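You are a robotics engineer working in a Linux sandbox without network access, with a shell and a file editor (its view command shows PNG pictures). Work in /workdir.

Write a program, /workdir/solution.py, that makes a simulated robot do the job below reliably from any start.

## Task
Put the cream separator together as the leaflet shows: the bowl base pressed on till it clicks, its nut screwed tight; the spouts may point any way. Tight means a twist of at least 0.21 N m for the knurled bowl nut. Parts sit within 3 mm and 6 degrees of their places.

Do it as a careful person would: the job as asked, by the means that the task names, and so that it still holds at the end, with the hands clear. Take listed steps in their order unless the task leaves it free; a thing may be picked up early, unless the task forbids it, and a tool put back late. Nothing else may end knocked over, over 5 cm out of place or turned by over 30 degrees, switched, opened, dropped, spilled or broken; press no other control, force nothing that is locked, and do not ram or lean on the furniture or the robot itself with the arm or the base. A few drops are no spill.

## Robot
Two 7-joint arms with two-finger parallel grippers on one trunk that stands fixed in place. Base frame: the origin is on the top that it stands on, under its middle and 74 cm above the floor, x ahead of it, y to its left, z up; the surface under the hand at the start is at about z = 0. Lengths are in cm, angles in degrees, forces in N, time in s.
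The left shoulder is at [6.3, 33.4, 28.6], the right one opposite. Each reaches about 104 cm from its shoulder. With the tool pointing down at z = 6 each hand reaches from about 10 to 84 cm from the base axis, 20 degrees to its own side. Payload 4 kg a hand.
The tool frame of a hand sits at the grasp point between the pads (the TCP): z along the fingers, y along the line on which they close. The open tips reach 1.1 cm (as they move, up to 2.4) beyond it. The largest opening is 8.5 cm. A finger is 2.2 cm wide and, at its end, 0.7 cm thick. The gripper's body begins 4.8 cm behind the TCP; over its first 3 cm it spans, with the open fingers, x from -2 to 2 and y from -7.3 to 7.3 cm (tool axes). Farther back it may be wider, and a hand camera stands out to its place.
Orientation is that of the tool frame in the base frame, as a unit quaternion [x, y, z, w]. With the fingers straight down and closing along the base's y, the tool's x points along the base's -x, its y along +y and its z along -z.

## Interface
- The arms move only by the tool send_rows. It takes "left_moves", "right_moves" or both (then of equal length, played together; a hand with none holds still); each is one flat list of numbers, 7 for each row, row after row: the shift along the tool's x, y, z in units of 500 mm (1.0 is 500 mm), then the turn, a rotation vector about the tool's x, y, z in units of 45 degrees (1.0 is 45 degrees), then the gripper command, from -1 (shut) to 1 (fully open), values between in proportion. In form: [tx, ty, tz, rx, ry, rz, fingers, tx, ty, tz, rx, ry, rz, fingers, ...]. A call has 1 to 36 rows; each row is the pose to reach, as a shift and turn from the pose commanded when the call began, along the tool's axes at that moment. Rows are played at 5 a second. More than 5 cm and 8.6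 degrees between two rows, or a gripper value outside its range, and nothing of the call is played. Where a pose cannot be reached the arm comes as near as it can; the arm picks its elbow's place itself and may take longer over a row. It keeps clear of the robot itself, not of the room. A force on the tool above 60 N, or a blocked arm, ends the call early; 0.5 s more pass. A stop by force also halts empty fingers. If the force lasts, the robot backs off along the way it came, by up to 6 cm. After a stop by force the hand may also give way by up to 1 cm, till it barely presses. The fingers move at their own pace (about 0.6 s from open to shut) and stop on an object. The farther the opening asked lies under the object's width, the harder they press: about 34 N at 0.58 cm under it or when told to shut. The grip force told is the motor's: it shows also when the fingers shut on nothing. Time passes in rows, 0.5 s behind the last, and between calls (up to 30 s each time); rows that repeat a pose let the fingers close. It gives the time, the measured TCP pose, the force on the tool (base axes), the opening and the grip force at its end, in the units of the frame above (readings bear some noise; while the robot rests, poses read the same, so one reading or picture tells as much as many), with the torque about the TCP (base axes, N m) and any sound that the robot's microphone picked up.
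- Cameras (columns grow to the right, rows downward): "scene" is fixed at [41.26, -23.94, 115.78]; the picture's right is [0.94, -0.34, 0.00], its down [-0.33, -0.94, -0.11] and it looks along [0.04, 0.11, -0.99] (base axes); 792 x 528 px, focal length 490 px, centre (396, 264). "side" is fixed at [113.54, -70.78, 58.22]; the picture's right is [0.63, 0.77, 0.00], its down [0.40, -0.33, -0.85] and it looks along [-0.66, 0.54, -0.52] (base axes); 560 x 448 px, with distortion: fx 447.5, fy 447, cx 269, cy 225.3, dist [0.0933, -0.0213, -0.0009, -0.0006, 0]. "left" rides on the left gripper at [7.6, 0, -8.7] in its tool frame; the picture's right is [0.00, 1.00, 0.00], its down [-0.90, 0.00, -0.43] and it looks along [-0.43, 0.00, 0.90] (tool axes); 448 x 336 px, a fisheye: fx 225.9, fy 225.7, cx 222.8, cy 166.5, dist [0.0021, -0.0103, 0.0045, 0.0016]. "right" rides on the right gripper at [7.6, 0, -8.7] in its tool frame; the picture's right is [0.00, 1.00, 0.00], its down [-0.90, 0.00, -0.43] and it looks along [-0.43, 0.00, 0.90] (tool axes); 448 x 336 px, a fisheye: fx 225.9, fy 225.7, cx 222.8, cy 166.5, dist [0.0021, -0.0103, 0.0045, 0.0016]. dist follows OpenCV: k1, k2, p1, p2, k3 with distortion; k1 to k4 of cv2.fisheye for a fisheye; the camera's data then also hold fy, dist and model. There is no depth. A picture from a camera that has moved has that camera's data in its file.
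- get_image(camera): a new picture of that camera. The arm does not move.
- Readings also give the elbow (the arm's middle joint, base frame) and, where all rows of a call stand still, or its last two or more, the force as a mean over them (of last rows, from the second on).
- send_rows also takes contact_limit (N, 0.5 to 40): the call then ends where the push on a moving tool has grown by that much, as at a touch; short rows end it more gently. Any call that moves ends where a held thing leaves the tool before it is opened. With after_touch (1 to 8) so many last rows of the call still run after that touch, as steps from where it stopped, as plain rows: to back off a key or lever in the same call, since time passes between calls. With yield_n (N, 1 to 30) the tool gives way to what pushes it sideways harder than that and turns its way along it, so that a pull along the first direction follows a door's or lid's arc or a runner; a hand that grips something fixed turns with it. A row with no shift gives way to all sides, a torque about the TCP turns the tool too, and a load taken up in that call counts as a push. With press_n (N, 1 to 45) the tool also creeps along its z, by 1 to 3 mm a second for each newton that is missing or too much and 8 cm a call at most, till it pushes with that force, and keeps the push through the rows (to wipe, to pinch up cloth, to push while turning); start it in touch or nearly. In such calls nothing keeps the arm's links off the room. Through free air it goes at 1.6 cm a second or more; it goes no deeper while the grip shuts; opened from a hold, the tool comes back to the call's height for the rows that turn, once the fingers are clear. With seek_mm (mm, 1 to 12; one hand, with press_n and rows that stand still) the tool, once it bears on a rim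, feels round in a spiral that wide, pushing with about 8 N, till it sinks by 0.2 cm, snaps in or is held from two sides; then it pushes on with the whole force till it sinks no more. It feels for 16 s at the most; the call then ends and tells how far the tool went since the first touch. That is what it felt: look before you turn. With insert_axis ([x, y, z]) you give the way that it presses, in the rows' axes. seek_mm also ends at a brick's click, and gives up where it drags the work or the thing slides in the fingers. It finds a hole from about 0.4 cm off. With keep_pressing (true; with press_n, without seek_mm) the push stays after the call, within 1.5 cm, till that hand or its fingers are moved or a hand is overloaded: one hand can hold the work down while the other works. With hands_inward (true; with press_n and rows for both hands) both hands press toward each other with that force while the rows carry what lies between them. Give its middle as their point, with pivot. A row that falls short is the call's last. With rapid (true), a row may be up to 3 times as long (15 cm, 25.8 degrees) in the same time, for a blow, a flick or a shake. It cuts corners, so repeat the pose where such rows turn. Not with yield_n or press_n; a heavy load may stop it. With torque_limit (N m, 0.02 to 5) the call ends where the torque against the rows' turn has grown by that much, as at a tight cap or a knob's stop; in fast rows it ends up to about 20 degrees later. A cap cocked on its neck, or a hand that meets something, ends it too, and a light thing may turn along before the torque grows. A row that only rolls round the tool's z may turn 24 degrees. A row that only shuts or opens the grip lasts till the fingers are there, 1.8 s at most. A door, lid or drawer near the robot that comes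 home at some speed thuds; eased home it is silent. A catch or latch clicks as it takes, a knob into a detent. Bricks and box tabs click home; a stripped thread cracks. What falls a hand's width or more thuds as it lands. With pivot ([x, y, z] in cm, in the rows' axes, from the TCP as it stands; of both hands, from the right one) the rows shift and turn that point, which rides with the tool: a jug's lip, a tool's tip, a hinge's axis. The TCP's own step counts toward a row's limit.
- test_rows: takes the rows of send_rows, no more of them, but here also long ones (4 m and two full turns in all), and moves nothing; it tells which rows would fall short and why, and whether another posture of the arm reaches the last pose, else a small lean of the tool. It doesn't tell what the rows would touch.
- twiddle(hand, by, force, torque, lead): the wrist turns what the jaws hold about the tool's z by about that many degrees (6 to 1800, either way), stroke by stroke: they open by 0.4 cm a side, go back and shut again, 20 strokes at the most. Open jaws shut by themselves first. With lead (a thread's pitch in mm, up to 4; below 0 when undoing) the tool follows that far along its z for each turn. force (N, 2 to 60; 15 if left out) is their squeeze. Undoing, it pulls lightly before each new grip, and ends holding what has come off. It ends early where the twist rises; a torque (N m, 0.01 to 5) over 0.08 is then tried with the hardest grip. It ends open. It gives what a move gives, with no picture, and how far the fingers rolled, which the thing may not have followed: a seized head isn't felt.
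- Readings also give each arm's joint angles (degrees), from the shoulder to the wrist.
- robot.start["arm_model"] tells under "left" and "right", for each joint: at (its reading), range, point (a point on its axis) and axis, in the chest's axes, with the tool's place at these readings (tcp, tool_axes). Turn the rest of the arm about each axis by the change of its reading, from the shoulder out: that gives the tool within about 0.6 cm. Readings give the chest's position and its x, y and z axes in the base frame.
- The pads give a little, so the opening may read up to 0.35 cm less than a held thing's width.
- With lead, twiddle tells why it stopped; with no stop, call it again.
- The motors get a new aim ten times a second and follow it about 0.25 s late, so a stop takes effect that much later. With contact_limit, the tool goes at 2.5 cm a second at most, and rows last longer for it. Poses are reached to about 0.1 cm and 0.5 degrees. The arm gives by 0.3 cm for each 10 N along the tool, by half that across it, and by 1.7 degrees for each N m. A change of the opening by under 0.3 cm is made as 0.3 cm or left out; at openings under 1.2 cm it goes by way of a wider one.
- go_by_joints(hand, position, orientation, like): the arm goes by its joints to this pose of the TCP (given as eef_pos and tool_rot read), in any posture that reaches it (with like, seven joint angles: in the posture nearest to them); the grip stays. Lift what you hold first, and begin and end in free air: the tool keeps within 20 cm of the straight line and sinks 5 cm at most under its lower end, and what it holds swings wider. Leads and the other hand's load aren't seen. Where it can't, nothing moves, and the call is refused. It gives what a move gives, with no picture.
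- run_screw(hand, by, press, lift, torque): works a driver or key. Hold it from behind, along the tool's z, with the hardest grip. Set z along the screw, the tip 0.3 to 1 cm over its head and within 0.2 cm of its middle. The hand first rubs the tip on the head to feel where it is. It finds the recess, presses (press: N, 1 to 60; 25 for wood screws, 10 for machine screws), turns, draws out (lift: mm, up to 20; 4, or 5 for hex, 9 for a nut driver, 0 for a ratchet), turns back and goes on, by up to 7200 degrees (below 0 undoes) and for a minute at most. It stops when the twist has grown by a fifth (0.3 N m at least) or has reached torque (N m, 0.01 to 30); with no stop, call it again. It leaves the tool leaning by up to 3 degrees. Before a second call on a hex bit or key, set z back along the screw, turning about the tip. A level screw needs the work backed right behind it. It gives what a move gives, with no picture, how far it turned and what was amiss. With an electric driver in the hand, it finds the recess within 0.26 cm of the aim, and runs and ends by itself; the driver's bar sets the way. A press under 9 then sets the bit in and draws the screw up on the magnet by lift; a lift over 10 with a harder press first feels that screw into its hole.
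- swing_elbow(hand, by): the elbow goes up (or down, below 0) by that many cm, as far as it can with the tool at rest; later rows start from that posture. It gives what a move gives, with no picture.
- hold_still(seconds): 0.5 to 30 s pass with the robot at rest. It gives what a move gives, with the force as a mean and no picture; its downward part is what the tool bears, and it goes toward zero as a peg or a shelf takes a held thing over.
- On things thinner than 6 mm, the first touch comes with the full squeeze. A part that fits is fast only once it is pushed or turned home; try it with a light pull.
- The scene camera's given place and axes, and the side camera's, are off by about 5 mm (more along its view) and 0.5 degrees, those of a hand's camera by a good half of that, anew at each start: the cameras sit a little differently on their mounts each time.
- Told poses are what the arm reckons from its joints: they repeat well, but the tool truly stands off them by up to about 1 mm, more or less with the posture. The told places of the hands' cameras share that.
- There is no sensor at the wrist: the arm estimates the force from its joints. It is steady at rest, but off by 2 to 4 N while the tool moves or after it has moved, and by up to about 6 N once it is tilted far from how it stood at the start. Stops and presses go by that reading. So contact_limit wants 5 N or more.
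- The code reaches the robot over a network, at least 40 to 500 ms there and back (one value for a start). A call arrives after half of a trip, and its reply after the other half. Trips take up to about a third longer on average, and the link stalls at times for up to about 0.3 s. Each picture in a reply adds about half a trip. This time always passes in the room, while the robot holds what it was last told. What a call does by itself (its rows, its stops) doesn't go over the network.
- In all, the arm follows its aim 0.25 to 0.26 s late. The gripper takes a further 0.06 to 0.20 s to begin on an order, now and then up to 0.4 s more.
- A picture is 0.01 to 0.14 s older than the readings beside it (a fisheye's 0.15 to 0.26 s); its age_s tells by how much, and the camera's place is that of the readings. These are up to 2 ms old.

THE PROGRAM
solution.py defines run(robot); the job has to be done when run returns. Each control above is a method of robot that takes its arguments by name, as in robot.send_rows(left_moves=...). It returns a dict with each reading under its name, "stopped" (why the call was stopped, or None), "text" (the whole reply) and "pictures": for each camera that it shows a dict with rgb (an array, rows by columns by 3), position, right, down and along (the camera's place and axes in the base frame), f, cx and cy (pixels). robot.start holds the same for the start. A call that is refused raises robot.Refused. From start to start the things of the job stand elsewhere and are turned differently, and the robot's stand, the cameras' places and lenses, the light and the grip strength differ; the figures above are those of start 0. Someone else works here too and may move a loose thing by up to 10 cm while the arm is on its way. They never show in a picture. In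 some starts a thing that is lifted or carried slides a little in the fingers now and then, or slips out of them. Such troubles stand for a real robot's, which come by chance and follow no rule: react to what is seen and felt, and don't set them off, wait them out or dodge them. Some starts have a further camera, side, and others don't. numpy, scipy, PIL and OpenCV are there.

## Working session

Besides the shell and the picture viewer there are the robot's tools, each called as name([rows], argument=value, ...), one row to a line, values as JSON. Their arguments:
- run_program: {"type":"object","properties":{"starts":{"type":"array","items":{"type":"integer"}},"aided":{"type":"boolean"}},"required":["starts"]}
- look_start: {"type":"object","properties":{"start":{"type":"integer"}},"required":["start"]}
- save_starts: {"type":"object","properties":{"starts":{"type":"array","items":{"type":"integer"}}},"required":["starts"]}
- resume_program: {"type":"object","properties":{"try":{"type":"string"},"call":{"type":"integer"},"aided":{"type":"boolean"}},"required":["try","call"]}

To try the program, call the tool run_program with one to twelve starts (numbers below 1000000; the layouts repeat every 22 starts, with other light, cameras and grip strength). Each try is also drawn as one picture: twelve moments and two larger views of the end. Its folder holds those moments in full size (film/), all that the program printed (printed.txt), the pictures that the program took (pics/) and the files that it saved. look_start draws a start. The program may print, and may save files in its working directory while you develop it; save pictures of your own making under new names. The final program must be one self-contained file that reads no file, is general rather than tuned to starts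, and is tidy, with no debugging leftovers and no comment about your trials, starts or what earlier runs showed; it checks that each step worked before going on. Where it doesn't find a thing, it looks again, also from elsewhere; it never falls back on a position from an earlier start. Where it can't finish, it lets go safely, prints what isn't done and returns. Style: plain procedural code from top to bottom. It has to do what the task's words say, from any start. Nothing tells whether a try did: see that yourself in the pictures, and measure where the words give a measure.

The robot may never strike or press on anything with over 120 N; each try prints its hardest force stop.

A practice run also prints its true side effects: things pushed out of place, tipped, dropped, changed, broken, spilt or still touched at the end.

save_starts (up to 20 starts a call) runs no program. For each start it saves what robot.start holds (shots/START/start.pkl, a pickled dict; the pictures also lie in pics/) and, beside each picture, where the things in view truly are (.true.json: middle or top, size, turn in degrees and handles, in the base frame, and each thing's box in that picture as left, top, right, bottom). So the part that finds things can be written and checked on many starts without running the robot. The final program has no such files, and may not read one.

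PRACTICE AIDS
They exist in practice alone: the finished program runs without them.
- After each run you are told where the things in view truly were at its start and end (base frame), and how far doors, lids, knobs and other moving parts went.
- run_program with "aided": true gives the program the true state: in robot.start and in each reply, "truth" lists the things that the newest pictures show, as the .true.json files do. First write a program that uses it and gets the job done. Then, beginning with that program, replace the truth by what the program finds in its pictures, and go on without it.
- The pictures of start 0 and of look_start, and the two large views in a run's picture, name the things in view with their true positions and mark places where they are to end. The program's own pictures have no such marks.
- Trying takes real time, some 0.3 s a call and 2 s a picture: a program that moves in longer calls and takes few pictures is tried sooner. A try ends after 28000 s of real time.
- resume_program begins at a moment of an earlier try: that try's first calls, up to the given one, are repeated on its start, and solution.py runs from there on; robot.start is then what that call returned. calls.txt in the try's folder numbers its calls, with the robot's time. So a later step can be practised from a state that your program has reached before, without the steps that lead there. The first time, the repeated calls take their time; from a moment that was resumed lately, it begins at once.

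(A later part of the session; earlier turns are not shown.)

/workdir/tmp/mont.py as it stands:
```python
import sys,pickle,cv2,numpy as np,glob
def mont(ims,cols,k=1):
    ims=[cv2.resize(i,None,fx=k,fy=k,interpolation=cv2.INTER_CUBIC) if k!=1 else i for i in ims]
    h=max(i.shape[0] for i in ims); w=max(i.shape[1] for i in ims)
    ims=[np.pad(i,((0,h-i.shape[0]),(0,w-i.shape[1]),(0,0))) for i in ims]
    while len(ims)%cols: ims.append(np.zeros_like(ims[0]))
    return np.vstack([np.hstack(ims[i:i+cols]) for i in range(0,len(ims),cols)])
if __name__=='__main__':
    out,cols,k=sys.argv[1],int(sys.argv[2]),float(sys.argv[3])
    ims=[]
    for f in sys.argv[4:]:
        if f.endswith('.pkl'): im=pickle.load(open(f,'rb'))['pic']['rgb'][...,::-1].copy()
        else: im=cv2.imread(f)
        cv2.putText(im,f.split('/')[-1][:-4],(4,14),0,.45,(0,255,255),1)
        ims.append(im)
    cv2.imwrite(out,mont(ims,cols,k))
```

```bash
cd /workdir; cat dev/p2_vision.py
```

```text
# ------------------------------------------------------------------ geometry

def unit(v):
    return v / np.maximum(np.linalg.norm(v, axis=-1, keepdims=True), 1e-9)


def heading(angle):
    return np.array([np.cos(np.radians(angle)), np.sin(np.radians(angle)), 0.0])


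def bearing(v):
    return float(np.degrees(np.arctan2(v[1], v[0])))


def turn_by(vector):
    return Rotation.from_rotvec(vector, degrees=True).as_matrix()


def angle_between(a, b):
    return float(np.degrees(np.arccos(np.clip(a @ b, -1, 1))))


def frame_of(axis):
    side = unit(np.cross([0, 1, 0] if abs(axis[1]) < .9 else [1, 0, 0], axis))
    return np.column_stack([side, np.cross(axis, side), axis])


def circle(radius, height, count):
    a = np.arange(count) * 2 * np.pi / count
    return np.column_stack([radius * np.cos(a), radius * np.sin(a), np.full(count, float(height))])


def size_of(kind):
    """The part's greatest radius and its height."""
    return np.max(SHAPES[kind]["outline"], axis=0)


def section_of(kind):
    """The cross-section as a mask of 50 cells to the cm, a little inside the true surface."""
    shape = SHAPES[kind]
    if "section" not in shape:
        mask = np.zeros((600, 500), np.uint8)
        cv2.fillPoly(mask, [np.round(np.array(shape["outline"]) * 50).astype(np.int32)], 1)
        whole = np.pad(np.hstack([mask[:, ::-1], mask]), ((4, 0), (0, 0)))
        shape["section"] = cv2.erode(whole, np.ones((7, 7), np.uint8))[4:, 500:] > 0
    return shape["section"]


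def fingertip(gap):
    """How far the tips reach beyond the TCP at this opening."""
    return 2.4 - 5.7 + np.sqrt(5.7 ** 2 - (gap / 2 - .6) ** 2)


def box_points(low, high, step):
    spans = [np.linspace(a, b, int(np.ceil((b - a) / step)) + 1) for a, b in zip(low, high)]
    return np.stack(np.meshgrid(*spans, indexing="ij"), -1).reshape(-1, 3)


def gripper_boxes(gap):
    """Fingers, their links and the palm as boxes (low corner, high corner) in the tool frame."""
    tip, half = fingertip(gap), gap / 2
    boxes = [((-2, -6.5 - .1 * gap, -7.8), (2, 6.5 + .1 * gap, -4.8))]
    for width, inner, outer, back, front in ((1.1, half, half + .75, tip - 2, tip),
                                             (1.1, half, half + 1.4, tip - 3.8, tip - 2),
                                             (1.6, half + .3, half + 2.6, tip - 5, tip - 3.8),
                                             (2, half * .4, 5 + .25 * gap, -4.8, tip - 5)):
        boxes.append(((-width, inner, back), (width, outer, front)))
        boxes.append(((-width, -outer, back), (width, -inner, front)))
    return boxes


# ------------------------------------------------------------------ pictures

def project(view, points):
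    x, y, z = np.moveaxis((points - view["eye"]) @ view["axes"], -1, 0)
    k = view["dist"]
    if view["model"] == "fisheye":
        r = np.maximum(np.hypot(x, y), 1e-9)
        t = np.minimum(np.arctan2(r, z), 1.4)
        s = t * t
        scale = t * (1 + s * (k[0] + s * (k[1] + s * (k[2] + s * k[3])))) / r
        u, v = x * scale, y * scale
    else:
        a, b = x / np.maximum(z, 1e-3), y / np.maximum(z, 1e-3)
        s = np.minimum(a * a + b * b, 1.5)
        scale = 1 + s * (k[0] + s * (k[1] + s * k[4]))
        u = a * scale + 2 * k[2] * a * b + k[3] * (s + 2 * a * a)
        v = b * scale + 2 * k[3] * a * b + k[2] * (s + 2 * b * b)
    return np.stack([view["cx"] + view["fx"] * u, view["cy"] + view["fy"] * v], -1)


def sample(image, pixels, method=cv2.INTER_LINEAR):
    grid = np.clip(pixels, -9, 2000).astype(np.float32).reshape(len(pixels), -1, 2)
    values = cv2.remap(image, grid[..., 0], grid[..., 1], method)
    return values.reshape(pixels.shape[:-1] + image.shape[2:])


def chroma_of(rgb):
    log = np.log(cv2.GaussianBlur(rgb.astype(np.float32), (0, 0), .6) + 8)
    return log[..., :2] - log[..., 1:], log.mean(-1)


def white_balance(rgb):
    """A camera's colour cast and the wood's brightness, from the grey and the wood it shows."""
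    chroma, light = chroma_of(rgb)
    lit = (light > 4.1) & (light < 5.45)
    bins = np.arange(-.305, .45, .01)
    counts = np.histogram2d(*chroma[lit].T, bins=[bins, bins])[0]
    counts = np.sqrt(ndimage.gaussian_filter(counts, 1.5))
    both = (counts * ndimage.shift(counts, -WOOD / .01, order=1))[15:46, 15:46]
    cast = (np.array(np.unravel_index(np.argmax(both), both.shape)) - 15) * .01
    wooden = lit & (np.linalg.norm(chroma - cast - WOOD, axis=-1) < .05)
    return cast, float(np.median(light[wooden if wooden.any() else lit]))


def slopes_of(image):
    return cv2.Scharr(image, cv2.CV_32F, 1, 0) / 32, cv2.Scharr(image, cv2.CV_32F, 0, 1) / 32


def edge_field(gx, gy, floor):
    """Edge direction as a doubled angle; its length is near 1 at a clear edge and 0 elsewhere."""
    xx, yy, xy = (gx * gx).sum(-1), (gy * gy).sum(-1), (gx * gy).sum(-1)
    return np.stack([xx - yy, 2 * xy], -1) / (xx + yy + floor * floor)[..., None]


def remount(view, mount):
    """Correct a view's place by the camera's error on its mount (shift, turn)."""
    view["eye"] = view["told eye"] + view["told axes"] @ mount[:3]
    view["axes"] = view["told axes"] @ turn_by(mount[3:])


def make_view(picture, balance, mount, tool=None, gap=None):
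    axes = np.column_stack([picture["right"], picture["down"], picture["along"]])
    view = {"told eye": np.array(picture["position"], float),
            "told axes": Rotation.from_matrix(axes).as_matrix(),
            "model": picture.get("model"), "dist": picture.get("dist", np.zeros(5)),
            "fx": picture["f"], "fy": picture.get("fy", picture["f"]),
            "cx": picture["cx"], "cy": picture["cy"], "tool": tool, "maps": {}}
    remount(view, mount)
    cast, wood_light = balance
    chroma, light = chroma_of(picture["rgb"])
    view["chroma"], view["light"] = chroma - cast.astype(np.float32), light - wood_light
    view["image"] = cv2.GaussianBlur(picture["rgb"].astype(np.float32), (0, 0), .55)
    view["image"] *= 140 / np.exp(wood_light)
    view["gx"], view["gy"] = slopes_of(view["image"])
    view["edges"] = edge_field(view["gx"], view["gy"], 9)

    rows, columns = np.indices(light.shape)
    inside = np.zeros(light.shape, bool)
    inside[3:-3, 3:-3] = True
    if view["model"] == "fisheye":
        inside &= np.hypot(columns - view["cx"], rows - view["cy"]) < view["fx"]
    gripper = np.zeros(light.shape, np.uint8)
    if tool is not None:
        for low, high in gripper_boxes(gap):
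            pixels = project(view, tool[0] + box_points(low, high, 1.5) @ tool[1].T)
            cv2.fillConvexPoly(gripper, cv2.convexHull(np.round(pixels).astype(np.int32)), 1)
        gripper = cv2.dilate(gripper, np.ones((7, 7), np.uint8))
    view["inside"] = inside.astype(np.float32)
    view["free"] = (inside & (gripper == 0)).astype(np.float32)
    return view


def colour_map(view, colour):
    """How well each pixel has this colour, from 0 to 1."""
    if colour not in view["maps"]:
        if colour == "dark":
            match = np.clip((-view["light"] - .3) / .4, 0, 1)
        else:
            start, end, width = COLOURS[colour]
            offset, span = view["chroma"] - start, np.subtract(end, start)
            share = np.clip(offset @ span / (span @ span), 0, 1)[..., None]
            miss = np.linalg.norm(offset - share * span, axis=-1)
            match = np.exp(-.5 * (miss / (width * (1 + share[..., 0] * (span @ span > .1)))) ** 4)
            if colour == "steel":
                match *= np.clip((view["light"] + .9) / .3, 0, 1)
            if colour == "slate":
                match *= np.clip((.3 - view["light"]) / .15, 0, 1)
        view["maps"][colour] = match.astype(np.float32)
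    return view["maps"][colour]


def in_sight(view, points, solids):
    """Which points lie in the picture, hidden neither by the gripper nor by these solids."""
    pixels = project(view, points)
    seen = sample(view["free"], pixels) > .99
    if view["tool"] is not None:
        before_fingers = (points - view["tool"][0]) @ view["tool"][1] - (1.3, 0, 0)
        near = (before_fingers[:, 0] > 0) & (before_fingers[:, 2] < 2)
        seen |= near & (sample(view["inside"], pixels) > .99)
    steps = np.arange(.1, 13, .1)[None, :, None]
    rays = points[:, None] + unit(view["eye"] - points)[:, None] * steps
    for kind, (foot, axis) in solids:
        height = (rays - foot) @ axis
        radius = np.sqrt(np.maximum(((rays - foot) ** 2).sum(-1) - height ** 2, 0))
        cells = np.clip(height * 50 + .5, 0, 599), np.clip(radius * 50 + .5, 0, 499)
        seen &= ~section_of(kind)[cells[0].astype(int), cells[1].astype(int)].any(1)
    return seen


def visible_edges(view, kind, pose, others=()):
    """Points on the part's rings and side contours, with tangents, in the part's frame."""
    foot, axis = pose
    frame = frame_of(axis)
    eye = (view["eye"] - foot) @ frame
    points, tangents = [], []
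    for radius, height in SHAPES[kind]["rings"]:
        ring = circle(radius, height, int(16 + 14 * radius))
        points.append(ring)
        tangents.append(unit(np.cross(UP, ring)))
    outline = np.array(SHAPES[kind]["outline"], float)
    for (r0, z0), (r1, z1) in zip(outline, outline[1:]):
        if z1 - z0 < .9 or r1 == 0:
            continue
        cosine = (r0 + (r1 - r0) / (z1 - z0) * (eye[2] - z0)) / max(np.hypot(*eye[:2]), 1e-6)
        if abs(cosine) < .9:
            for side in (-1, 1):
                out = heading(bearing(eye) + side * np.degrees(np.arccos(cosine)))
                low, high = r0 * out + z0 * UP, r1 * out + z1 * UP
                shares = np.linspace(0, 1, int(3 * (z1 - z0)) + 2)[1:-1, None]
                points.append(low + shares * (high - low))
                tangents.append(np.tile(unit(high - low), (len(shares), 1)))
    points, tangents = np.vstack(points), np.vstack(tangents)
    seen = in_sight(view, foot + points @ frame.T, [(kind, pose), *others])
    return points[seen], tangents[seen]


def pixels_and_normals(view, points, tangents):
    pixels = project(view, points)
    along = unit(project(view, points + .02 * tangents) - pixels)
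    return pixels, np.stack([along[..., 1], -along[..., 0]], -1)


def edge_agreement(view, pixels, normals):
    field = sample(view["edges"], pixels)
    x, y = normals[..., 0], normals[..., 1]
    return field[..., 0] * (x * x - y * y) + field[..., 1] * 2 * x * y


def nearest_edges(view, pixels, normals, reach):
    """For each pixel the offset along its normal to the best edge, and that edge's weight."""
    steps = np.arange(-reach - .25, reach + .3, .25)
    line = pixels[:, None] + normals[:, None] * steps[None, :, None]
    gx, gy = (sample(view[name], line, cv2.INTER_CUBIC) for name in ("gx", "gy"))
    across = np.linalg.norm(gx * normals[:, None, :1] + gy * normals[:, None, 1:], axis=-1)
    peaks = (across[:, 1:-1] > across[:, :-2]) & (across[:, 1:-1] >= across[:, 2:])
    best = np.argmax(peaks * across[:, 1:-1] * np.exp(-.5 * (steps[1:-1] / reach) ** 2), 1) + 1
    index = np.arange(len(pixels))
    before, top, after = (across[index, best + k] for k in (-1, 0, 1))
    offsets = steps[best] + .125 * (before - after) / np.minimum(before - 2 * top + after, -1e-6)
    offsets = np.where(peaks.any(1), offsets, 0)
    agreement = edge_agreement(view, line[index, best], normals)
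    return offsets, np.where(peaks.any(1), np.clip(agreement, 0, 1), 0)


def moved(pose, change, axes, pivot):
    """The pose shifted and turned (change: six numbers along axes) about a point on its axis."""
    foot, axis = pose
    new_axis = turn_by(axes @ change[3:]) @ axis
    return foot + pivot * (axis - new_axis) + axes @ change[:3], new_axis


def fit_pose(view, kind, pose, freedom, axes=np.eye(3), pivot=0.0, others=()):
    """Pull the part's edges onto the picture's; freedom is how far each of six numbers may go."""
    freedom = np.asarray(freedom, float)
    change = np.zeros(6)
    for reach in (2.5, 1.75, 1.25, 1.25):
        now = moved(pose, change, axes, pivot)
        points, tangents = visible_edges(view, kind, now, others)
        if len(points) < 12:
            break
        frame = frame_of(now[1])
        arms, centre = (points - pivot * UP) @ frame.T, now[0] + pivot * now[1]
        pixels, normals = pixels_and_normals(view, centre + arms, tangents @ frame.T)
        offsets, weights = nearest_edges(view, pixels, normals, reach)
        motions = [*axes.T, *(np.radians(np.cross(line, arms)) for line in axes.T)]
        slope = np.column_stack([((project(view, centre + arms + .01 * motion) - pixels)
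                                  * normals).sum(-1) / .01 for motion in motions]) * freedom
        step = np.zeros(6)
        for _ in range(6):
            trust = weights / (1 + ((offsets - slope @ step) / (.35 * reach)) ** 2)
            step = np.linalg.solve(slope.T @ (slope * trust[:, None]) + np.eye(6),
                                   slope.T @ (trust * offsets) - change / np.maximum(freedom, 1e-9))
        change += step * freedom
    return moved(pose, change, axes, pivot)


def match_of(view, kind, pose, others=()):
    """How well the picture shows the part at this pose, by edges and colours, from 0 to 1."""
    foot, axis = pose
    frame = frame_of(axis)
    points, tangents = visible_edges(view, kind, pose, others)
    if len(points) < 20:
        return 0.0
    pixels, normals = pixels_and_normals(view, foot + points @ frame.T, tangents @ frame.T)
    offsets, weights = nearest_edges(view, pixels, normals, 1.5)
    edges = np.mean(weights * np.exp(-.5 * (offsets / .9) ** 2))
    shares = {}
    for radius, height, colour in SHAPES[kind]["paint"]:
        spots = foot + circle(radius, height, 20) @ frame.T
        seen = in_sight(view, spots, [(kind, pose), *others])
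        if seen.sum() > 3:
            match = sample(colour_map(view, colour), project(view, spots[seen]))
            shares.setdefault(colour, []).extend(match)
    if not shares:
        return 0.0
    colours = [np.mean(match) for match in shares.values()]
    return float(np.sqrt(edges * (np.mean(colours) + min(colours)) / 2))


def search_pose(view, kind, pose, spans, freedom, axes=np.eye(3), pivot=0.0, others=()):
    """The best pose within spans (six pairs: how far, in what steps) of this one, and its match."""
    points, tangents = visible_edges(view, kind, pose, others)
    if len(points) < 20:
        return pose, 0.0
    thin = slice(None, None, 1 + len(points) // 120)
    frame = frame_of(pose[1])
    arms, tangents = (points[thin] - pivot * UP) @ frame.T, tangents[thin] @ frame.T
    ranges = [np.arange(-int(far / step), int(far / step) + 1) * step for far, step in spans]
    changes = np.stack(np.meshgrid(*ranges, indexing="ij"), -1)
    flat = changes.reshape(-1, 6)
    turns = turn_by(flat[:, 3:] @ axes.T).transpose(0, 2, 1)
    centres = pose[0] + pivot * pose[1] + flat[:, :3] @ axes.T
    pixels, normals = pixels_and_normals(view, centres[:, None] + arms @ turns, tangents @ turns)
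    scores = edge_agreement(view, pixels, normals).mean(1).reshape(changes.shape[:-1])
    peaks = np.flatnonzero(scores == ndimage.maximum_filter(scores, 3))
    results = []
    for peak in peaks[np.argsort(-scores.ravel()[peaks])[:3]]:
        start = moved(pose, flat[peak], axes, pivot)
        fitted = fit_pose(view, kind, start, freedom, axes, pivot, others)
        results.append((fitted, match_of(view, kind, fitted, others)))
    return max(results, key=lambda result: result[1])


def plan_view(view, area, cell, height):
    """Where the cells of a level grid at this height lie in the picture."""
    key = (area, cell, round(height * 2) / 2)
    if key not in view["maps"]:
        x, y = np.arange(area[0], area[1], cell), np.arange(area[2], area[3], cell)
        grid = np.stack(np.broadcast_arrays(x[:, None], y[None, :], key[2]), -1)
        view["maps"][key] = project(view, grid).astype(np.float32)
    return view["maps"][key]


def ring_kernel(radius, cell):
    """A ring-shaped weight, and the doubled angle of its normal, on a grid."""
    half = int(radius / cell) + 2
    x, y = np.indices((2 * half + 1, 2 * half + 1)) - half
    weight = np.clip(1 - abs(np.hypot(x, y) - radius / cell), 0, 1)
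    angle = 2 * np.arctan2(x, y)
    return weight / weight.sum(), np.cos(angle), np.sin(angle)


def find_standing(view, kind, area, level, cell=.25, count=4):
    """Parts of this kind standing at this level within area (x0, x1, y0, y1), as (pose, match)."""
    shape, edges, colours = SHAPES[kind], 0, 0
    for radius, height in shape["rings"][:2]:
        flat = sample(view["image"], plan_view(view, area, cell, level + height))
        field = edge_field(*slopes_of(cv2.GaussianBlur(flat, (0, 0), .7)), 30 * cell)
        weight, cosine, sine = ring_kernel(radius, cell)
        edges += (cv2.filter2D(field[..., 0], -1, weight * cosine)
                  + cv2.filter2D(field[..., 1], -1, weight * sine)) / 2
    for radius, height, colour in shape["paint"]:
        flat = sample(colour_map(view, colour), plan_view(view, area, cell, level + height))
        colours += cv2.filter2D(flat, -1, ring_kernel(radius, cell)[0]) / len(shape["paint"])
    scores = np.maximum(edges, 0) * colours
    peaks = np.argwhere((scores == ndimage.maximum_filter(scores, int(2.5 / cell))) & (scores > .06))
    found = []
    for i, j in peaks[np.argsort(-scores[tuple(peaks.T)])[:count]]:
        foot = np.array([area[0] + i * cell, area[2] + j * cell, level])
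        pose = fit_pose(view, kind, (foot, UP), (1, 1, 0, 0, 0, 0))
        found.append((pose, match_of(view, kind, pose)))
    return sorted(found, key=lambda result: -result[1])
```

```bash
cd /workdir; cat dev/p3_motion.py dev/p4_finding.py
```

```text
# ------------------------------------------------------------------ moving the arms
# A stance is the TCP's x, y, z, then the bearing of the camera's side of the hand, the lean
# of the fingers toward that side and their roll across it.

def stance(position, yaw, lean=0.0, roll=0.0):
    return np.array([*position, yaw, lean, roll], float)


def raised(pose, by):
    return pose + (0, 0, by, 0, 0, 0)


def at_height(pose, z):
    return raised(pose, z - pose[2])


def tool_axes(pose):
    level = np.column_stack([heading(pose[3]), heading(pose[3] - 90), -UP])
    return level @ turn_by([0, pose[4], 0]) @ turn_by([pose[5], 0, 0])


def shoulder_of(job, hand):
    return np.add(job["arms"][hand]["point"][1], job["reading"]["chest position"])


def outward(job, hand, position):
    return bearing(position[:3] - shoulder_of(job, hand))


def gap_of(job, hand):
    return job["reading"][hand + "_finger_gap"]


def measured(job, hand):
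    """The hand's stance as read, its bearing counted the way that the wrist is wound."""
    reading = job["reading"]
    position = np.array(reading[hand + "_eef_pos"], float)
    axes = Rotation.from_quat(reading[hand + "_tool_rot"]).as_matrix()
    yaw, lean, roll = Rotation.from_matrix(axes * (1, -1, -1)).as_euler("ZYX", degrees=True)
    wrist = reading[hand + "_joint angles"][6] * (1 if hand == "right" else -1)
    yaw += 360 * round((outward(job, hand, position) + wrist - yaw) / 360)
    return stance(position, yaw, -lean, roll)


def wrist_offset(job, hand, pose):
    """From the shoulder to the wrist at this stance, and how far that can be at most."""
    arm = job["arms"][hand]
    shoulder, elbow, wrist = (np.array(arm["point"][k]) for k in (1, 3, 5))
    point = pose[:3] - tool_axes(pose)[:, 2] * np.linalg.norm(wrist - arm["tcp"])
    return (point - shoulder_of(job, hand),
            np.linalg.norm(elbow - shoulder) + np.linalg.norm(wrist - elbow) - 1.5)


def reach_margin(job, hand, pose):
    """How far (cm) the wrist is from the inner and outer ends of the arm's reach."""
    offset, full = wrist_offset(job, hand, pose)
    twist = 140 - abs(pose[3] - bearing(offset))
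    return min(full - np.linalg.norm(offset), np.hypot(*offset[:2]) - 25, twist / 4)


def within_reach(job, hand, pose):
    """The stance, shifted level as far as the arm's reach makes it necessary."""
    offset, full = wrist_offset(job, hand, pose)
    radius = np.hypot(*offset[:2])
    allowed = np.clip(radius, 24, np.sqrt(max(full ** 2 - offset[2] ** 2, 25 ** 2)))
    return pose + (*(offset[:2] * (allowed / radius - 1)), 0, 0, 0, 0)


def note(job, reading):
    job["reading"] = reading
    return reading["stopped"]


def rows_from(start, poses, gap):
    axes = tool_axes(start)
    grip = float(np.clip(2 * gap / FULL_OPENING - 1, -1, 1))
    rows = []
    for pose in poses:
        turn = Rotation.from_matrix(axes.T @ tool_axes(pose)).as_rotvec(degrees=True)
        rows += [*((pose[:3] - start[:3]) @ axes / 50), *(turn / 45), grip]
    return [float(number) for number in rows]


def path_between(start, end, step):
    """Stances from start to end, at most step cm apart, easing in and out."""
    turn = np.abs(end[3:] - start[3:]).sum()
    length = max(np.linalg.norm(end[:3] - start[:3]) / step, turn / 8)
    if length < .01:
        return []
    if length <= 2:
        paces = np.ones(int(np.ceil(length)))
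    else:
        paces = np.r_[.5, np.ones(int(np.ceil(length - 1))), .5]
    return [start + (end - start) * share for share in np.cumsum(paces) / paces.sum()]


def move(job, hand, *waypoints, step=4.0, rest=0, **options):
    """Move through the waypoints. Gives why the hand stopped short, or None."""
    poses, last = [], job["aim"][hand]
    for waypoint in waypoints:
        poses += path_between(last, waypoint, step)
        last = waypoint
    poses += [last] * max(rest, not poses)
    while poses:
        start = job["aim"][hand]
        count = min(36, len(poses))
        while abs(poses[count - 1][3] - start[3]) > 160:
            count -= 1
        rows = rows_from(start, poses[:count], job["opening"][hand])
        stopped = note(job, job["robot"].send_rows(**{hand + "_moves": rows}, **options))
        end, poses, now = poses[count - 1], poses[count:], measured(job, hand)
        miss = np.abs(now - end)
        if stopped or "press_n" in options or miss[:3].max() > .8 or miss[3:].max() > 3:
            plumb = np.abs(end - start)[[0, 1, 3, 4, 5]].max() < .01 and "seek_mm" not in options
            job["aim"][hand] = at_height(end, now[2]) if plumb and miss[:2].max() < .5 else now
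            return stopped or (None if "press_n" in options else "fell short")
        if "contact_limit" in options or np.linalg.norm((end - start)[:3]) < 2:
            job["aim"][hand] = end
        else:
            job["aim"][hand] = end + (now - end) * np.where(miss > (.15, .15, .15, .6, .6, .6), 1, .25)
    return None


def lower(job, hand, z, step=.5, limit=7):
    """Go straight down to this height unless something is in the way. Tells if it got there."""
    for _ in range(4):
        before = job["aim"][hand][2]
        stopped = move(job, hand, at_height(job["aim"][hand], z), step=step, contact_limit=limit)
        if not stopped:
            return True
        if before - job["aim"][hand][2] < .12 or "left the tool" in stopped:
            break
        step = min(step, .15)
    return False


def set_opening(job, hand, gap):
    job["opening"][hand] = gap
    return move(job, hand, rest=2)


def take_view(job, camera):
    return view_from(job, camera, job["robot"].get_image(camera=camera)["pictures"][camera])


def view_from(job, camera, picture):
    if camera not in job["balance"]:
        job["balance"][camera] = white_balance(picture["rgb"])
    mount = job["mount"].get(camera, np.zeros(6))
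    if camera not in HANDS:
        return make_view(picture, job["balance"][camera], mount)
    now = measured(job, camera)
    return make_view(picture, job["balance"][camera], mount, (now[:3], tool_axes(now)),
                     gap_of(job, camera))


# ------------------------------------------------------------------ keeping clear of things

def distance_table(kind):
    """Distance to the part over radius 0..20 and height -15..40, 10 cells to the cm."""
    shape = SHAPES[kind]
    if "distance" not in shape:
        mask = np.ones((550, 200), np.uint8)
        cv2.fillPoly(mask, [np.round((np.array(shape["outline"]) + (0, 15)) * 10).astype(np.int32)], 0)
        shape["distance"] = ndimage.distance_transform_edt(mask) / 10
    return shape["distance"]


def clearance(points, solids):
    least = 10.0
    for kind, (foot, axis) in solids:
        height = (points - foot) @ axis
        radius = np.sqrt(np.maximum(((points - foot) ** 2).sum(-1) - height ** 2, 0))
        cells = np.clip(height * 10 + 150.5, 0, 549), np.clip(radius * 10 + .5, 0, 199)
        least = min(least, distance_table(kind)[cells[0].astype(int), cells[1].astype(int)].min())
    return least


def hand_points(pose, gap):
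    """Points on the gripper, its camera and the wrist at this stance."""
    boxes = [*gripper_boxes(gap), ((3, -2.5, -12), (10, 2.5, -6.5))]
    points = [box_points(low, high, 1.5) for low, high in boxes]
    points += [circle(4.8, z, 14) for z in np.arange(-34, -7, 2.0)]
    return pose[:3] + np.vstack(points) @ tool_axes(pose).T


def solids_of(thing):
    solids = [(thing["kind"], thing["pose"])]
    if "pipe" in thing:
        way = heading(thing["pipe"])
        solids.append(("pipe", (thing["pose"][0] + 5.4 * way + PIPE_HEIGHT[thing["kind"]] * UP, way)))
    return solids


def obstacles(job, but=None):
    things = [thing for thing in job["stack"] + job["loose"] if thing is not but]
    posts = [np.zeros(3)] + [shoulder_of(job, hand) * (1, 1, 0) for hand in HANDS]
    return [solid for thing in things for solid in solids_of(thing)] + [("post", (p, UP)) for p in posts]


def safe_lift(job, cloud, start, end, but=None, margin=1.5):
    """How far these points, given at start, must rise to pass level to end over everything."""
    shares = np.linspace(0, 1, int(np.linalg.norm((end - start)[:2]) / 2) + 2)
    swept = []
    local = (cloud - start[:3]) @ tool_axes(start)
    for share in shares:
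        pose = at_height(start + (end - start) * share, start[2])
        swept.append(pose[:3] + local @ tool_axes(pose).T)
    swept = np.vstack(swept)
    lift = -100.0
    for kind, (foot, axis) in obstacles(job, but):
        if kind == "post":
            continue
        radius, height = size_of(kind)
        if axis[2] > .9:
            rims = [(foot, r, foot[2] + z) for r, z in SHAPES[kind]["outline"]]
        else:
            rims = [(foot + axis * z, radius, foot[2] + axis[2] * z + radius) for z in (0, height / 2, height)]
        for centre, radius, top in rims:
            near = np.hypot(*(swept - centre)[:, :2].T) < radius + margin
            if near.any():
                lift = max(lift, top + margin - swept[near, 2].min())
    return lift


def go_empty(job, hand, target, rest=1):
    """Bring the empty hand to the target, up and over whatever stands between."""
    start = job["aim"][hand]
    cloud = hand_points(start, max(gap_of(job, hand), job["opening"][hand]))[::3]
    level = start[2] + safe_lift(job, cloud, start, target)
    first, second = at_height(start, max(start[2], level)), at_height(target, max(target[2], level))
    return move(job, hand, *(within_reach(job, hand, pose) for pose in (first, second, target)), rest=rest)


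# ------------------------------------------------------------------ finding things

def around(point, radius):
    x, y = round(float(point[0])), round(float(point[1]))
    return x - radius, x + radius, y - radius, y + radius


def park(job, hand):
    """Take the hand up and out to its own side, where it is in nobody's way."""
    side = 1 if hand == "left" else -1
    home = stance(shoulder_of(job, hand) * (1, 1, 0) + 42 * heading(35 * side) + 42 * UP, 35 * side)
    for _ in range(3):
        start = job["aim"][hand]
        if np.linalg.norm(start - home) < 3:
            return True
        clear = at_height(start, max(start[2], stack_top(job) + 4))
        move(job, hand, *(within_reach(job, hand, pose)
                          for pose in (clear, at_height(start, max(start[2], 36)))), home)
    return False


def take_turn(job, hand):
    """Let this hand work, once the other is out of the way."""
    parked = park(job, HANDS[hand == "left"])
    job["hand"] = hand
    return parked


def find_housing(views):
    found = [result for view in views for result in find_standing(view, "housing", WHOLE_TABLE, 0)]
    pose, match = max(found, key=lambda result: result[1], default=(None, 0))
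    return pose[0] if match > .5 else None


def seen_edges(view, kind, pose):
    points, tangents = visible_edges(view, kind, pose)
    frame = frame_of(pose[1])
    pixels, normals = pixels_and_normals(view, pose[0] + points @ frame.T, tangents @ frame.T)
    offsets, weights = nearest_edges(view, pixels, normals, 1.5)
    return points, pixels + offsets[:, None] * normals, normals, weights


def calibrate(job, hand, housing):
    """Learn how the hand's camera sits and where the spindle is, from views round the housing."""
    views, edges = [], []
    for turn, z, back in ((0, 25, 5), (-90, 17, 5), (-100, 13, 0), (0, 12, 0), (100, 13, 0),
                          (90, 17, 5)):
        yaw = outward(job, hand, housing) + turn
        target = stance(housing + z * UP - back * heading(yaw), yaw)
        if reach_margin(job, hand, target) < 0:
            target = stance(housing + z * UP, yaw)
        go_empty(job, hand, target)
        view = take_view(job, hand)
        for rough, _ in find_standing(view, "housing", around(housing, 5), 0, count=1):
            pose, match = search_pose(view, "housing", rough, [(.4, .2)] * 2 + [(.9, .3)] + [(0, 1)] * 3,
                                      (1, 1, 1, 2, 2, 0), pivot=6)
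            if match > .5:
                views.append(view)
                edges.append(seen_edges(view, "housing", pose))
                housing = rough[0] if len(views) == 1 else housing
    if len(views) < 4:
        return []

    def misfit(x):
        errors = [x[:6] / .35]
        for view, (points, pixels, normals, weights) in zip(views, edges):
            remount(view, x[:6])
            errors.append(((project(view, points + (*x[6:], 0)) - pixels) * normals).sum(1) * weights)
        return np.concatenate(errors)

    best = least_squares(misfit, np.r_[np.zeros(6), housing[:2]], loss="cauchy", f_scale=.6).x
    misfit(best)
    job["mount"][hand], job["centre"][hand] = best[:6], np.r_[best[6:], 0]
    return views


def pipe_bearing(views, kind, pose):
    """Which way a spout's pipe points."""
    angles, scores = np.arange(-180, 180, 4), 0
    colour = SHAPES[kind]["paint"][0][2]
    for view in views:
        spots = np.array([[pose[0] + radius * heading(angle) + PIPE_HEIGHT[kind] * UP
                           for radius in (8.5, 9.5, 10.5, 11.3)] for angle in angles])
        scores = scores + sample(colour_map(view, colour), project(view, spots)).mean(1)
    return float(angles[np.argmax(ndimage.gaussian_filter1d(scores, 1, mode="wrap"))])


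def shown(view, kind, pose, others=()):
    """Whether enough of the part would be in this picture to judge it."""
    radius, height = SHAPES[kind]["rings"][0]
    spots = pose[0] + circle(radius + .1, height + .1, 16) @ frame_of(pose[1]).T
    return in_sight(view, spots, others).mean() > .7


def survey(job, views, kinds):
    """List the loose parts of these kinds that the views agree on, the likeliest first."""
    stack = [solid for thing in job["stack"] for solid in solids_of(thing)]
    area = around(job["stack"][0]["pose"][0], 65)
    guesses = []
    for kind in dict.fromkeys(kinds):
        level, places = RACK_HEIGHT.get(kind, 0), []
        for view in views:
            for pose, match in find_standing(view, kind, area, level, count=kinds.count(kind) + 3):
                if match > .4 and all(np.linalg.norm(pose[0] - other[0]) > 1.2 for other in places):
                    places.append(pose)
        for pose in places:
            matches = [match_of(view, kind, fit_pose(view, kind, pose, (1, 1, 0, 0, 0, 0)), stack)
                       for view in views if shown(view, kind, pose, stack)]
            best = sorted(matches)[::-1][:3]
            guesses.append({"kind": kind, "pose": pose, "match": sum(best) / (len(best) + .3)})
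    found = []
    for guess in sorted(guesses, key=lambda guess: -guess["match"] - .012 * size_of(guess["kind"])[0]):
        kind, foot = guess["kind"], guess["pose"][0]
        free = all(np.hypot(*(foot - other["pose"][0])[:2])
                   > .8 * (size_of(kind)[0] + size_of(other["kind"])[0])
                   for other in found + job["stack"][:1])
        wanted = sum(other["kind"] == kind for other in found) < kinds.count(kind)
        if free and wanted and guess["match"] > .35:
            if kind in PIPE_HEIGHT:
                guess["pipe"] = pipe_bearing(views, kind, guess["pose"])
            found.append(guess)
    job["loose"] = found
```

```bash
cd /workdir; cat dev/p5_job.py dev/instr.py dev/e3.py dev/devlib.py
```

```text
# ------------------------------------------------------------------ taking and placing parts
# A hold is a part's pose in the tool's frame.

def hold_of(pose, part):
    axes = tool_axes(pose)
    return (part[0] - pose[:3]) @ axes, part[1] @ axes


def part_at(pose, hold):
    axes = tool_axes(pose)
    return pose[:3] + axes @ hold[0], axes @ hold[1]


def stance_for(hold, foot, yaw):
    """The stance that stands the held part upright with its foot here."""
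    x, y, z = -hold[1]
    pose = stance(foot, yaw, -np.degrees(np.arctan2(x, np.hypot(y, z))), np.degrees(np.arctan2(y, z)))
    pose[:3] -= tool_axes(pose) @ hold[0]
    return pose


def seat_of(job, kind):
    laid = sum(thing["kind"] == kind for thing in job["stack"])
    return PARTS[kind]["seat"] + laid * DISC_PITCH


def stack_top(job):
    return max(thing["pose"][0][2] + size_of(thing["kind"])[1] for thing in job["stack"])


def grasp_stance(kind, foot, yaw, lean, side):
    """Where the hand takes a part that stands here; side tells which wall of a wide part."""
    part = PARTS[kind]
    tips = foot + part["tips"] * UP + part.get("wall", 0) * heading(yaw + 90 * side)
    pose = stance(tips + 1.1 * np.sin(np.radians(lean)) * (UP - heading(yaw) * .5), yaw, lean)
    pose[:3] -= tool_axes(pose)[:, 2] * fingertip(part["width"])
    return pose


def opening_for(kind):
    return PARTS[kind]["width"] + (1.2 if kind == "disc" else 1.6)


def plan_grasp(job, thing, hands):
    """The best way to take this part to the separator, as (score, hand, yaw, lean, side)."""
    kind, foot = thing["kind"], thing["pose"][0]
    solids, plans = obstacles(job, thing) + solids_of(thing)[1:], []
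    for hand in hands:
        above = job["centre"][hand] + (stack_top(job) + 1.5) * UP
        for lean in (0, 8, 14, 20):
            for turn in range(-90, 91, 15):
                for side in (1, -1) if "wall" in PARTS[kind] else (0,):
                    yaw = outward(job, hand, foot) + turn
                    grasp = grasp_stance(kind, foot, yaw, lean, side)
                    over = grasp_stance(kind, above, outward(job, hand, above), lean, side)
                    reach = min(reach_margin(job, hand, pose) for pose in (grasp, raised(grasp, 10), over))
                    if reach > 0:
                        room = min(clearance(hand_points(raised(grasp, up), opening_for(kind)), solids)
                                   for up in (0, 4))
                        score = (3 * min(room, 1.5) + .3 * min(reach, 3) - .12 * lean - abs(turn) / 120
                                 + .5 * (hand == job["hand"]))
                        plans.append((score, hand, yaw, lean, side))
            if plans and max(plans)[0] > 4.5:
                break
    return max(plans, default=None)


def plan_placing(job, hand, thing, hold):
    """The hand's bearing at the separator: outward, unless a pipe should point elsewhere."""
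    centre = job["centre"][hand]
    ahead = outward(job, hand, centre)
    if "pipe" not in thing:
        return ahead
    later = [other["pose"][0] for other in job["loose"] if other is not thing]
    scores = {}
    for turn in range(-120, 121, 10):
        over = stance_for(hold, centre + (stack_top(job) + 1.5) * UP, ahead + turn)
        end = centre + 11 * heading(thing["pipe"] + ahead + turn - job["aim"][hand][3])
        room = min([np.hypot(*(end - foot)[:2]) for foot in later] + [15])
        scores[ahead + turn] = room + 5 * min(reach_margin(job, hand, over), 1) - abs(turn) / 40
    return max(scores, key=scores.get)


def spot(job, view, thing, radius):
    """Look for the part within radius of where it was, and note where it is."""
    kind, foot = thing["kind"], thing["pose"][0]
    twins = [other["pose"][0] for other in job["loose"] if other is not thing and other["kind"] == kind]
    found = [(pose, match) for pose, match in find_standing(view, kind, around(foot, radius + 9), foot[2], .2, 6)
             if match > .5 and np.linalg.norm(pose[0] - foot) < radius
             and all(np.linalg.norm(pose[0] - twin) > 3 for twin in twins)]
    if found:
        thing["pose"], thing["match"] = found[0]
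        if kind in PIPE_HEIGHT:
            thing["pipe"] = pipe_bearing([view], kind, thing["pose"])
    return bool(found)


def pick_up(job, thing):
    """Take the part. Gives the hold, or None."""
    kind = thing["kind"]
    _, hand, yaw, lean, side = plan_grasp(job, thing, list(job["centre"]))
    take_turn(job, hand)
    job["opening"][hand] = opening_for(kind)
    grasp = grasp_stance(kind, thing["pose"][0], yaw, lean, side)
    over = thing["pose"][0][2] + size_of(kind)[1] + 3.2
    first = at_height(grasp, max(over + 3, 12))
    if thing.pop("dropped", False):
        job["opening"][hand] = FULL_OPENING
        first = at_height(grasp_stance(kind, thing["pose"][0] - 4 * heading(yaw), yaw, lean, side), 20)
    go_empty(job, hand, first)
    job["opening"][hand] = opening_for(kind)
    if not spot(job, take_view(job, hand), thing, 11):
        return None
    _, hand, yaw, lean, side = plan_grasp(job, thing, [hand])
    grasp = grasp_stance(kind, thing["pose"][0], yaw, lean, side)
    go_empty(job, hand, at_height(grasp, over))
    if not spot(job, take_view(job, hand), thing, 3):
        return None
    grasp = grasp_stance(kind, thing["pose"][0], yaw, lean, side)
    move(job, hand, at_height(grasp, over))
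    if not lower(job, hand, grasp[2]):
        return None
    take_view(job, hand)
    set_opening(job, hand, 0)
    view = take_view(job, hand)
    pose = fit_pose(view, kind, thing["pose"], (1, 1, 0, 0, 0, 0))
    log('gripped', kind, thing['pose'][0], pose[0], match_of(view, kind, pose))
    return hold_of(measured(job, hand), pose)


def check_hold(job, hand, kind, hold):
    """Look how the part lies in the fingers now, as it may have slid. Gives the hold and its match."""
    view, now, part = take_view(job, hand), measured(job, hand), PARTS[kind]
    axes, expected = tool_axes(now), part_at(now, hold)
    freedom = (1, .2, 1, 3 if "wall" in part else 1, 8, 0)
    pivot = min(part["tips"] + 1, size_of(kind)[1]) if kind != "disc" else .2
    pose = fit_pose(view, kind, expected, freedom, axes, pivot)
    match = match_of(view, kind, pose)
    if match < .8:
        slack = np.clip(size_of(kind)[1] - part["tips"], 1, 3.6)
        middle = moved(expected, np.array([0, 0, slack / 2 - .3, 0, 0, 0]), axes, pivot)
        spans = [(.9, .1), (0, 1), (slack / 2 + .4, .15), (0, 1), (21, 3), (0, 1)]
        other, other_match = search_pose(view, kind, middle, spans, freedom, axes, pivot)
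        if other_match > match + .03:
            pose, match = other, other_match
    log('hold', kind, hold, hold_of(now, pose), match)
    shift = (pose[0] - expected[0]) @ axes
    if match < .45 or (np.abs(shift) < (.13, .1, .25)).all() and angle_between(pose[1], expected[1]) < 1.8:
        return hold, match
    return hold_of(now, pose), match


def holding(job, hand, kind):
    return gap_of(job, hand) > .55 * PARTS[kind]["width"]


def put_on(job, hand, thing, hold):
    kind, centre = thing["kind"], job["centre"][hand]
    job['hold'] = hold
    seat, entry = seat_of(job, kind), PARTS[kind]["entry"]
    yaw = plan_placing(job, hand, thing, hold)
    turn = yaw - job["aim"][hand][3]
    hover = stance_for(hold, centre + (stack_top(job) + 1.5) * UP, yaw)
    level = max(hover[2], hover[2] - stack_top(job) + 11)
    start = job["aim"][hand]
    if (move(job, hand, raised(start, 2.5), step=1)
            or move(job, hand, at_height(start, level), at_height(hover, level), hover, rest=1)):
        log('LOST', kind, part_at(measured(job, hand), hold))
        thing["pose"] = (np.r_[part_at(measured(job, hand), hold)[0][:2], thing["pose"][0][2]], UP)
        thing["dropped"] = True
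        return False
    seen, match = check_hold(job, hand, kind, hold)
    if seen[0][2] - hold[0][2] > .6 and match > .7: hold = seen
    hover = stance_for(hold, centre + (stack_top(job) + .8) * UP, yaw)
    move(job, hand, hover, step=.5)
    offset = hover[2] - stack_top(job) - .8
    lowest = max(seat - .4, 10.6 if kind == "disc" else 0)
    for z, step in ((entry + .3, .5), (entry - .8, .15), (seat + .8, .5), (lowest, .15)):
        z = offset + max(z, lowest)
        if z < job["aim"][hand][2] and not lower(job, hand, z, step=step):
            break
    log('down', kind, part_at(measured(job, hand), hold), 'seat', seat)
    if kind == "base":
        move(job, hand, rest=15, press_n=30)
        log('pressed', kind, part_at(measured(job, hand), hold), 'seat', seat)
    check_hold(job, hand, kind, hold)
    if kind == "nut":
        tighten(job, hand)
    set_opening(job, hand, opening_for(kind))
    job["loose"] = [other for other in job["loose"] if other is not thing]
    thing["pose"] = (centre + seat * UP, UP)
    if "pipe" in thing:
        thing["pipe"] += turn
    job["stack"].append(thing)
    job['hold'] = None
    move(job, hand, at_height(job["aim"][hand], stack_top(job) + 3.5), step=2, rest=1)
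    view = take_view(job, hand)
    pose, match = search_pose(view, kind, thing["pose"], [(.2, .1), (.2, .1), (1.5, .15), (0, 1), (0, 1), (0, 1)], (.3, .3, 1, 2, 2, 0))
    log('placed', kind, pose[0] - centre, pose[1], match)
    return True


def tighten(job, hand):
    for _ in range(4):
        note(job, job["robot"].twiddle(hand=hand, by=1800, force=15, torque=.3, lead=2))
        job["aim"][hand] = measured(job, hand)
        take_view(job, hand)
        if 'no stop' not in job['reading']['text']: break


import pickle, time, copy
np.set_printoptions(suppress=True, precision=2, linewidth=220)
def log(*a): print(*a, flush=True)
DEV = dict(n=0, tag='')
_note = note
def note(job, r):
    DEV['n']+=1
    s=_note(job, r)
    h=job.get('hand') or 'right'
    extra=[l for l in r['text'].split('\n') if not l.startswith(('left_','right_','time_s','chest','left joints','right joints'))]
    extra=[e.replace("the force on the tool changed by as much as was asked; the commanded pose now lies on the row's line, as far along as the tool got",'touch') for e in extra]
    log('  #%d t=%.1f %s'%(DEV['n'],r['time_s'],h[0]), measured(job,h),'F',r[h+'_force'],'T',r[h+'_wrist_torque'],'gap',r[h+'_finger_gap'],r[h+'_gripper_force'],extra or '')
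    return s
def take_view(job, camera):
    r = job["robot"].get_image(camera=camera); DEV['n']+=1
    v = view_from(job, camera, r["pictures"][camera])
    pickle.dump(dict(pic=r['pictures'][camera],tool=v['tool'],gap=gap_of(job,camera) if camera in HANDS else None,balance=job['balance'][camera],mount=job['mount'].get(camera,np.zeros(6)),truth=r.get('truth'),stack=job['stack'],loose=job['loose'],centre=job['centre'],hold=job.get('hold')),open('v%03d_%s_%s.pkl'%(DEV['n'],camera,DEV['tag'].replace(' ','')),'wb'))
    if r.get('truth') and camera in HANDS and v['tool'] is not None and job['opening'][camera]<.1:
        t,R=v['tool']
        near=min(r['truth'],key=lambda x:np.linalg.norm(np.array(x['centre'])-t))
        log('   truth in tool',near['name'],(np.array(near['centre'])-t)@R,'tilt',near['tilt'],near['centre'])
    return v
def checkpoint(job):
    pickle.dump({k:v for k,v in job.items() if k!='robot'},open('job%03d.pkl'%DEV['n'],'wb'))
    log('== checkpoint',DEV['n'],[t['kind'] for t in job['stack']][-1:])
RESUME = None
def run(robot):
    if RESUME:
        job = pickle.load(open('/workdir/runs/%s/job%03d.pkl'%RESUME,'rb')); job['robot']=robot; DEV['n']=RESUME[1]
        job['aim']={h:measured(job,h) for h in HANDS}
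    else:
        job = dict(robot=robot, reading=robot.start, arms=robot.start['arm_model'], balance={}, mount={}, centre={}, stack=[], loose=[], hand=None)
        job['aim'] = {h: measured(job, h) for h in HANDS}
        job['opening'] = {h: FULL_OPENING for h in HANDS}
        first = {c: view_from(job, c, robot.start['pictures'][c]) for c in robot.start['pictures']}
        housing = find_housing(first.values()); log(housing)
        job['stack'].append(dict(kind='housing', pose=(housing, UP)))
        views = []
        for hand in HANDS:
            park(job, hand)
        views.append(take_view(job, 'scene'))
        for hand in HANDS:
            DEV['tag']='cal'
            if reach_margin(job, hand, stance(housing + 22 * UP, outward(job, hand, housing))) > 0:
                take_turn(job, hand)
                if calibrate(job, hand, housing):
                    log(job['mount'], job['centre'])
                    remount(first[hand], job['mount'][hand]); views.append(first[hand])
                    DEV['tag']='survey'
                    for turn in (40, -40):
                        go_empty(job, hand, stance(housing + 34 * UP - 8 * heading(outward(job, hand, housing)), outward(job, hand, housing) + turn, 12))
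                        views.append(take_view(job, hand))
        t=time.time(); survey(job, views[::-1], ORDER); log('survey', time.time()-t)
        for t in job['loose']: log(t)
    for kind in ORDER[len(job['stack'])-1:]:
        checkpoint(job)
        DEV['tag']=kind
        thing = min((t for t in job['loose'] if t['kind']==kind), key=lambda t: np.linalg.norm(t['pose'][0]-job['stack'][0]['pose'][0]))
        for attempt in range(5):
            hold = pick_up(job, thing)
            if hold is None:
                log('no hold'); return
            if put_on(job, job['hand'], thing, hold): break
        if len(job['stack'])>STOP: break
    checkpoint(job)
STOP=19
import sys,pickle,glob,os,time
sys.path.insert(0,'/workdir/tmp')
_src=''.join(open('/workdir/dev/'+f).read() for f in sorted(os.listdir('/workdir/dev')) if f[0]=='p' and f[1].isdigit() and f.endswith('.py'))
exec(compile(_src,'parts','exec'))
from mont import mont
np.set_printoptions(suppress=True, precision=2, linewidth=220)
def load(f,mount=None):
    d=pickle.load(open(f,'rb'))
    v=make_view(d['pic'],d['balance'],d['mount'] if mount is None else mount,d['tool'],d['gap'])
    v['d']=d
    return v
def draw(v,things,k=3,crop=None,others=()):
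    im=cv2.resize(v['d']['pic']['rgb'][...,::-1],None,fx=k,fy=k,interpolation=cv2.INTER_CUBIC)
    cols=[(0,255,0),(255,0,255),(0,255,255),(255,255,0)]
    for n,(kind,pose) in enumerate(things):
        pts,_=visible_edges(v,kind,pose,others)
        if len(pts)==0: continue
        for p in project(v,pose[0]+pts@frame_of(pose[1]).T):
            cv2.circle(im,(int((p[0]+.5)*k*4-2),int((p[1]+.5)*k*4-2)),4,cols[n%4],-1,cv2.LINE_AA,2)
    if crop is not None:
        c=((project(v,crop[0])+.5)*k).astype(int); r=int(crop[1]*k)
        im=np.pad(im,((r,r),(r,r),(0,0)))[max(c[1],0):c[1]+2*r,max(c[0],0):c[0]+2*r]
    return im
```

```bash
cd /workdir; ls runs/012_start4 | tr '\n' ' '; grep -n "checkpoint" runs/012_start4/printed.txt; cat tmp/mont.py; cat tmp/truth.py
```

```text
calls.txt film film.png job037.pkl job058.pkl job080.pkl job100.pkl job120.pkl job140.pkl job160.pkl job181.pkl job202.pkl job223.pkl job245.pkl job267.pkl job288.pkl job311.pkl job332.pkl job352.pkl pics printed.txt solution.py v004_scene_.pkl v006_left_cal.pkl v008_left_cal.pkl v010_left_cal.pkl v012_left_cal.pkl v014_left_cal.pkl v016_left_cal.pkl v018_left_survey.pkl v020_left_survey.pkl v023_right_cal.pkl v025_right_cal.pkl v027_right_cal.pkl v029_right_cal.pkl v031_right_cal.pkl v033_right_cal.pkl v035_right_survey.pkl v037_right_survey.pkl v039_right_base.pkl v041_right_base.pkl v044_right_base.pkl v046_right_base.pkl v049_right_base.pkl v055_right_base.pkl v058_right_base.pkl v060_right_distributor.pkl v062_right_distributor.pkl v065_right_distributor.pkl v067_right_distributor.pkl v070_right_distributor.pkl v077_right_distributor.pkl v080_right_distributor.pkl v082_right_disc.pkl v084_right_disc.pkl v087_right_disc.pkl v089_right_disc.pkl v092_right_disc.pkl v097_right_disc.pkl v100_right_disc.pkl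 v102_right_disc.pkl v104_right_disc.pkl v107_right_disc.pkl v109_right_disc.pkl v112_right_disc.pkl v117_right_disc.pkl v120_right_disc.pkl v122_right_disc.pkl v124_right_disc.pkl v127_right_disc.pkl v129_right_disc.pkl v132_right_disc.pkl v137_right_disc.pkl v140_right_disc.pkl v142_right_disc.pkl v144_right_disc.pkl v147_right_disc.pkl v149_right_disc.pkl v152_right_disc.pkl v157_right_disc.pkl v160_right_disc.pkl v162_right_disc.pkl v164_right_disc.pkl v167_right_disc.pkl v169_right_disc.pkl v172_right_disc.pkl v178_right_disc.pkl v181_right_disc.pkl v183_right_disc.pkl v185_right_disc.pkl v188_right_disc.pkl v190_right_disc.pkl v193_right_disc.pkl v199_right_disc.pkl v202_right_disc.pkl v204_right_disc.pkl v206_right_disc.pkl v209_right_disc.pkl v211_right_disc.pkl v214_right_disc.pkl v220_right_disc.pkl v223_right_disc.pkl v225_right_neckeddisc.pkl v227_right_neckeddisc.pkl v230_right_neckeddisc.pkl v232_right_neckeddisc.pkl v235_right_neckeddisc.pkl v242_right_neckeddisc.pkl v245_right_neckeddisc.pkl v247_right_hood.pkl v249_right_hood.pkl v252_right_hood.pkl v254_right_hood.pkl v257_right_hood.pkl v264_right_hood.pkl v267_right_hood.pkl v269_right_nut.pkl v271_right_nut.pkl v274_right_nut.pkl v276_right_nut.pkl v279_right_nut.pkl v283_right_nut.pkl v285_right_nut.pkl v288_right_nut.pkl v291_right_skimspout.pkl v293_right_skimspout.pkl v296_right_skimspout.pkl v298_right_skimspout.pkl v301_right_skimspout.pkl v308_right_skimspout.pkl v311_right_skimspout.pkl v313_right_creamspout.pkl v315_right_creamspout.pkl v318_right_creamspout.pkl v320_right_creamspout.pkl v323_right_creamspout.pkl v329_right_creamspout.pkl v332_right_creamspout.pkl v334_right_floatchamber.pkl v336_right_floatchamber.pkl v339_right_floatchamber.pkl v341_right_floatchamber.pkl v344_right_floatchamber.pkl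 v349_right_floatchamber.pkl v352_right_floatchamber.pkl v354_right_float.pkl v356_right_float.pkl 43:== checkpoint 37 ['housing']
67:== checkpoint 58 ['base']
91:== checkpoint 80 ['distributor']
113:== checkpoint 100 ['disc']
135:== checkpoint 120 ['disc']
157:== checkpoint 140 ['disc']
179:== checkpoint 160 ['disc']
202:== checkpoint 181 ['disc']
225:== checkpoint 202 ['disc']
248:== checkpoint 223 ['disc']
272:== checkpoint 245 ['necked disc']
296:== checkpoint 267 ['hood']
319:== checkpoint 288 ['nut']
344:== checkpoint 311 ['skim spout']
367:== checkpoint 332 ['cream spout']
389:== checkpoint 352 ['float chamber']
import sys,pickle,cv2,numpy as np,glob
def mont(ims,cols,k=1):
    ims=[cv2.resize(i,None,fx=k,fy=k,interpolation=cv2.INTER_CUBIC) if k!=1 else i for i in ims]
    h=max(i.shape[0] for i in ims); w=max(i.shape[1] for i in ims)
    ims=[np.pad(i,((0,h-i.shape[0]),(0,w-i.shape[1]),(0,0))) for i in ims]
    while len(ims)%cols: ims.append(np.zeros_like(ims[0]))
    return np.vstack([np.hstack(ims[i:i+cols]) for i in range(0,len(ims),cols)])
if __name__=='__main__':
    out,cols,k=sys.argv[1],int(sys.argv[2]),float(sys.argv[3])
    ims=[]
    for f in sys.argv[4:]:
        if f.endswith('.pkl'): im=pickle.load(open(f,'rb'))['pic']['rgb'][...,::-1].copy()
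        else: im=cv2.imread(f)
        cv2.putText(im,f.split('/')[-1][:-4],(4,14),0,.45,(0,255,255),1)
        ims.append(im)
    cv2.imwrite(out,mont(ims,cols,k))
import json,pickle
import numpy as np
def truth(s):
    T={}
    for c in ['scene','side','left','right']:
        try: j=json.load(open(f'/workdir/shots/{s}/pics/000_{c}.true.json'))
        except Exception as e: continue
        for t in j['things']:
            key=(t['name'],tuple(t.get('centre',t.get('top',[0]))))
            T[key]=t
    return list(T.values())
def start(s): return pickle.load(open(f'/workdir/shots/{s}/start.pkl','rb'))
```

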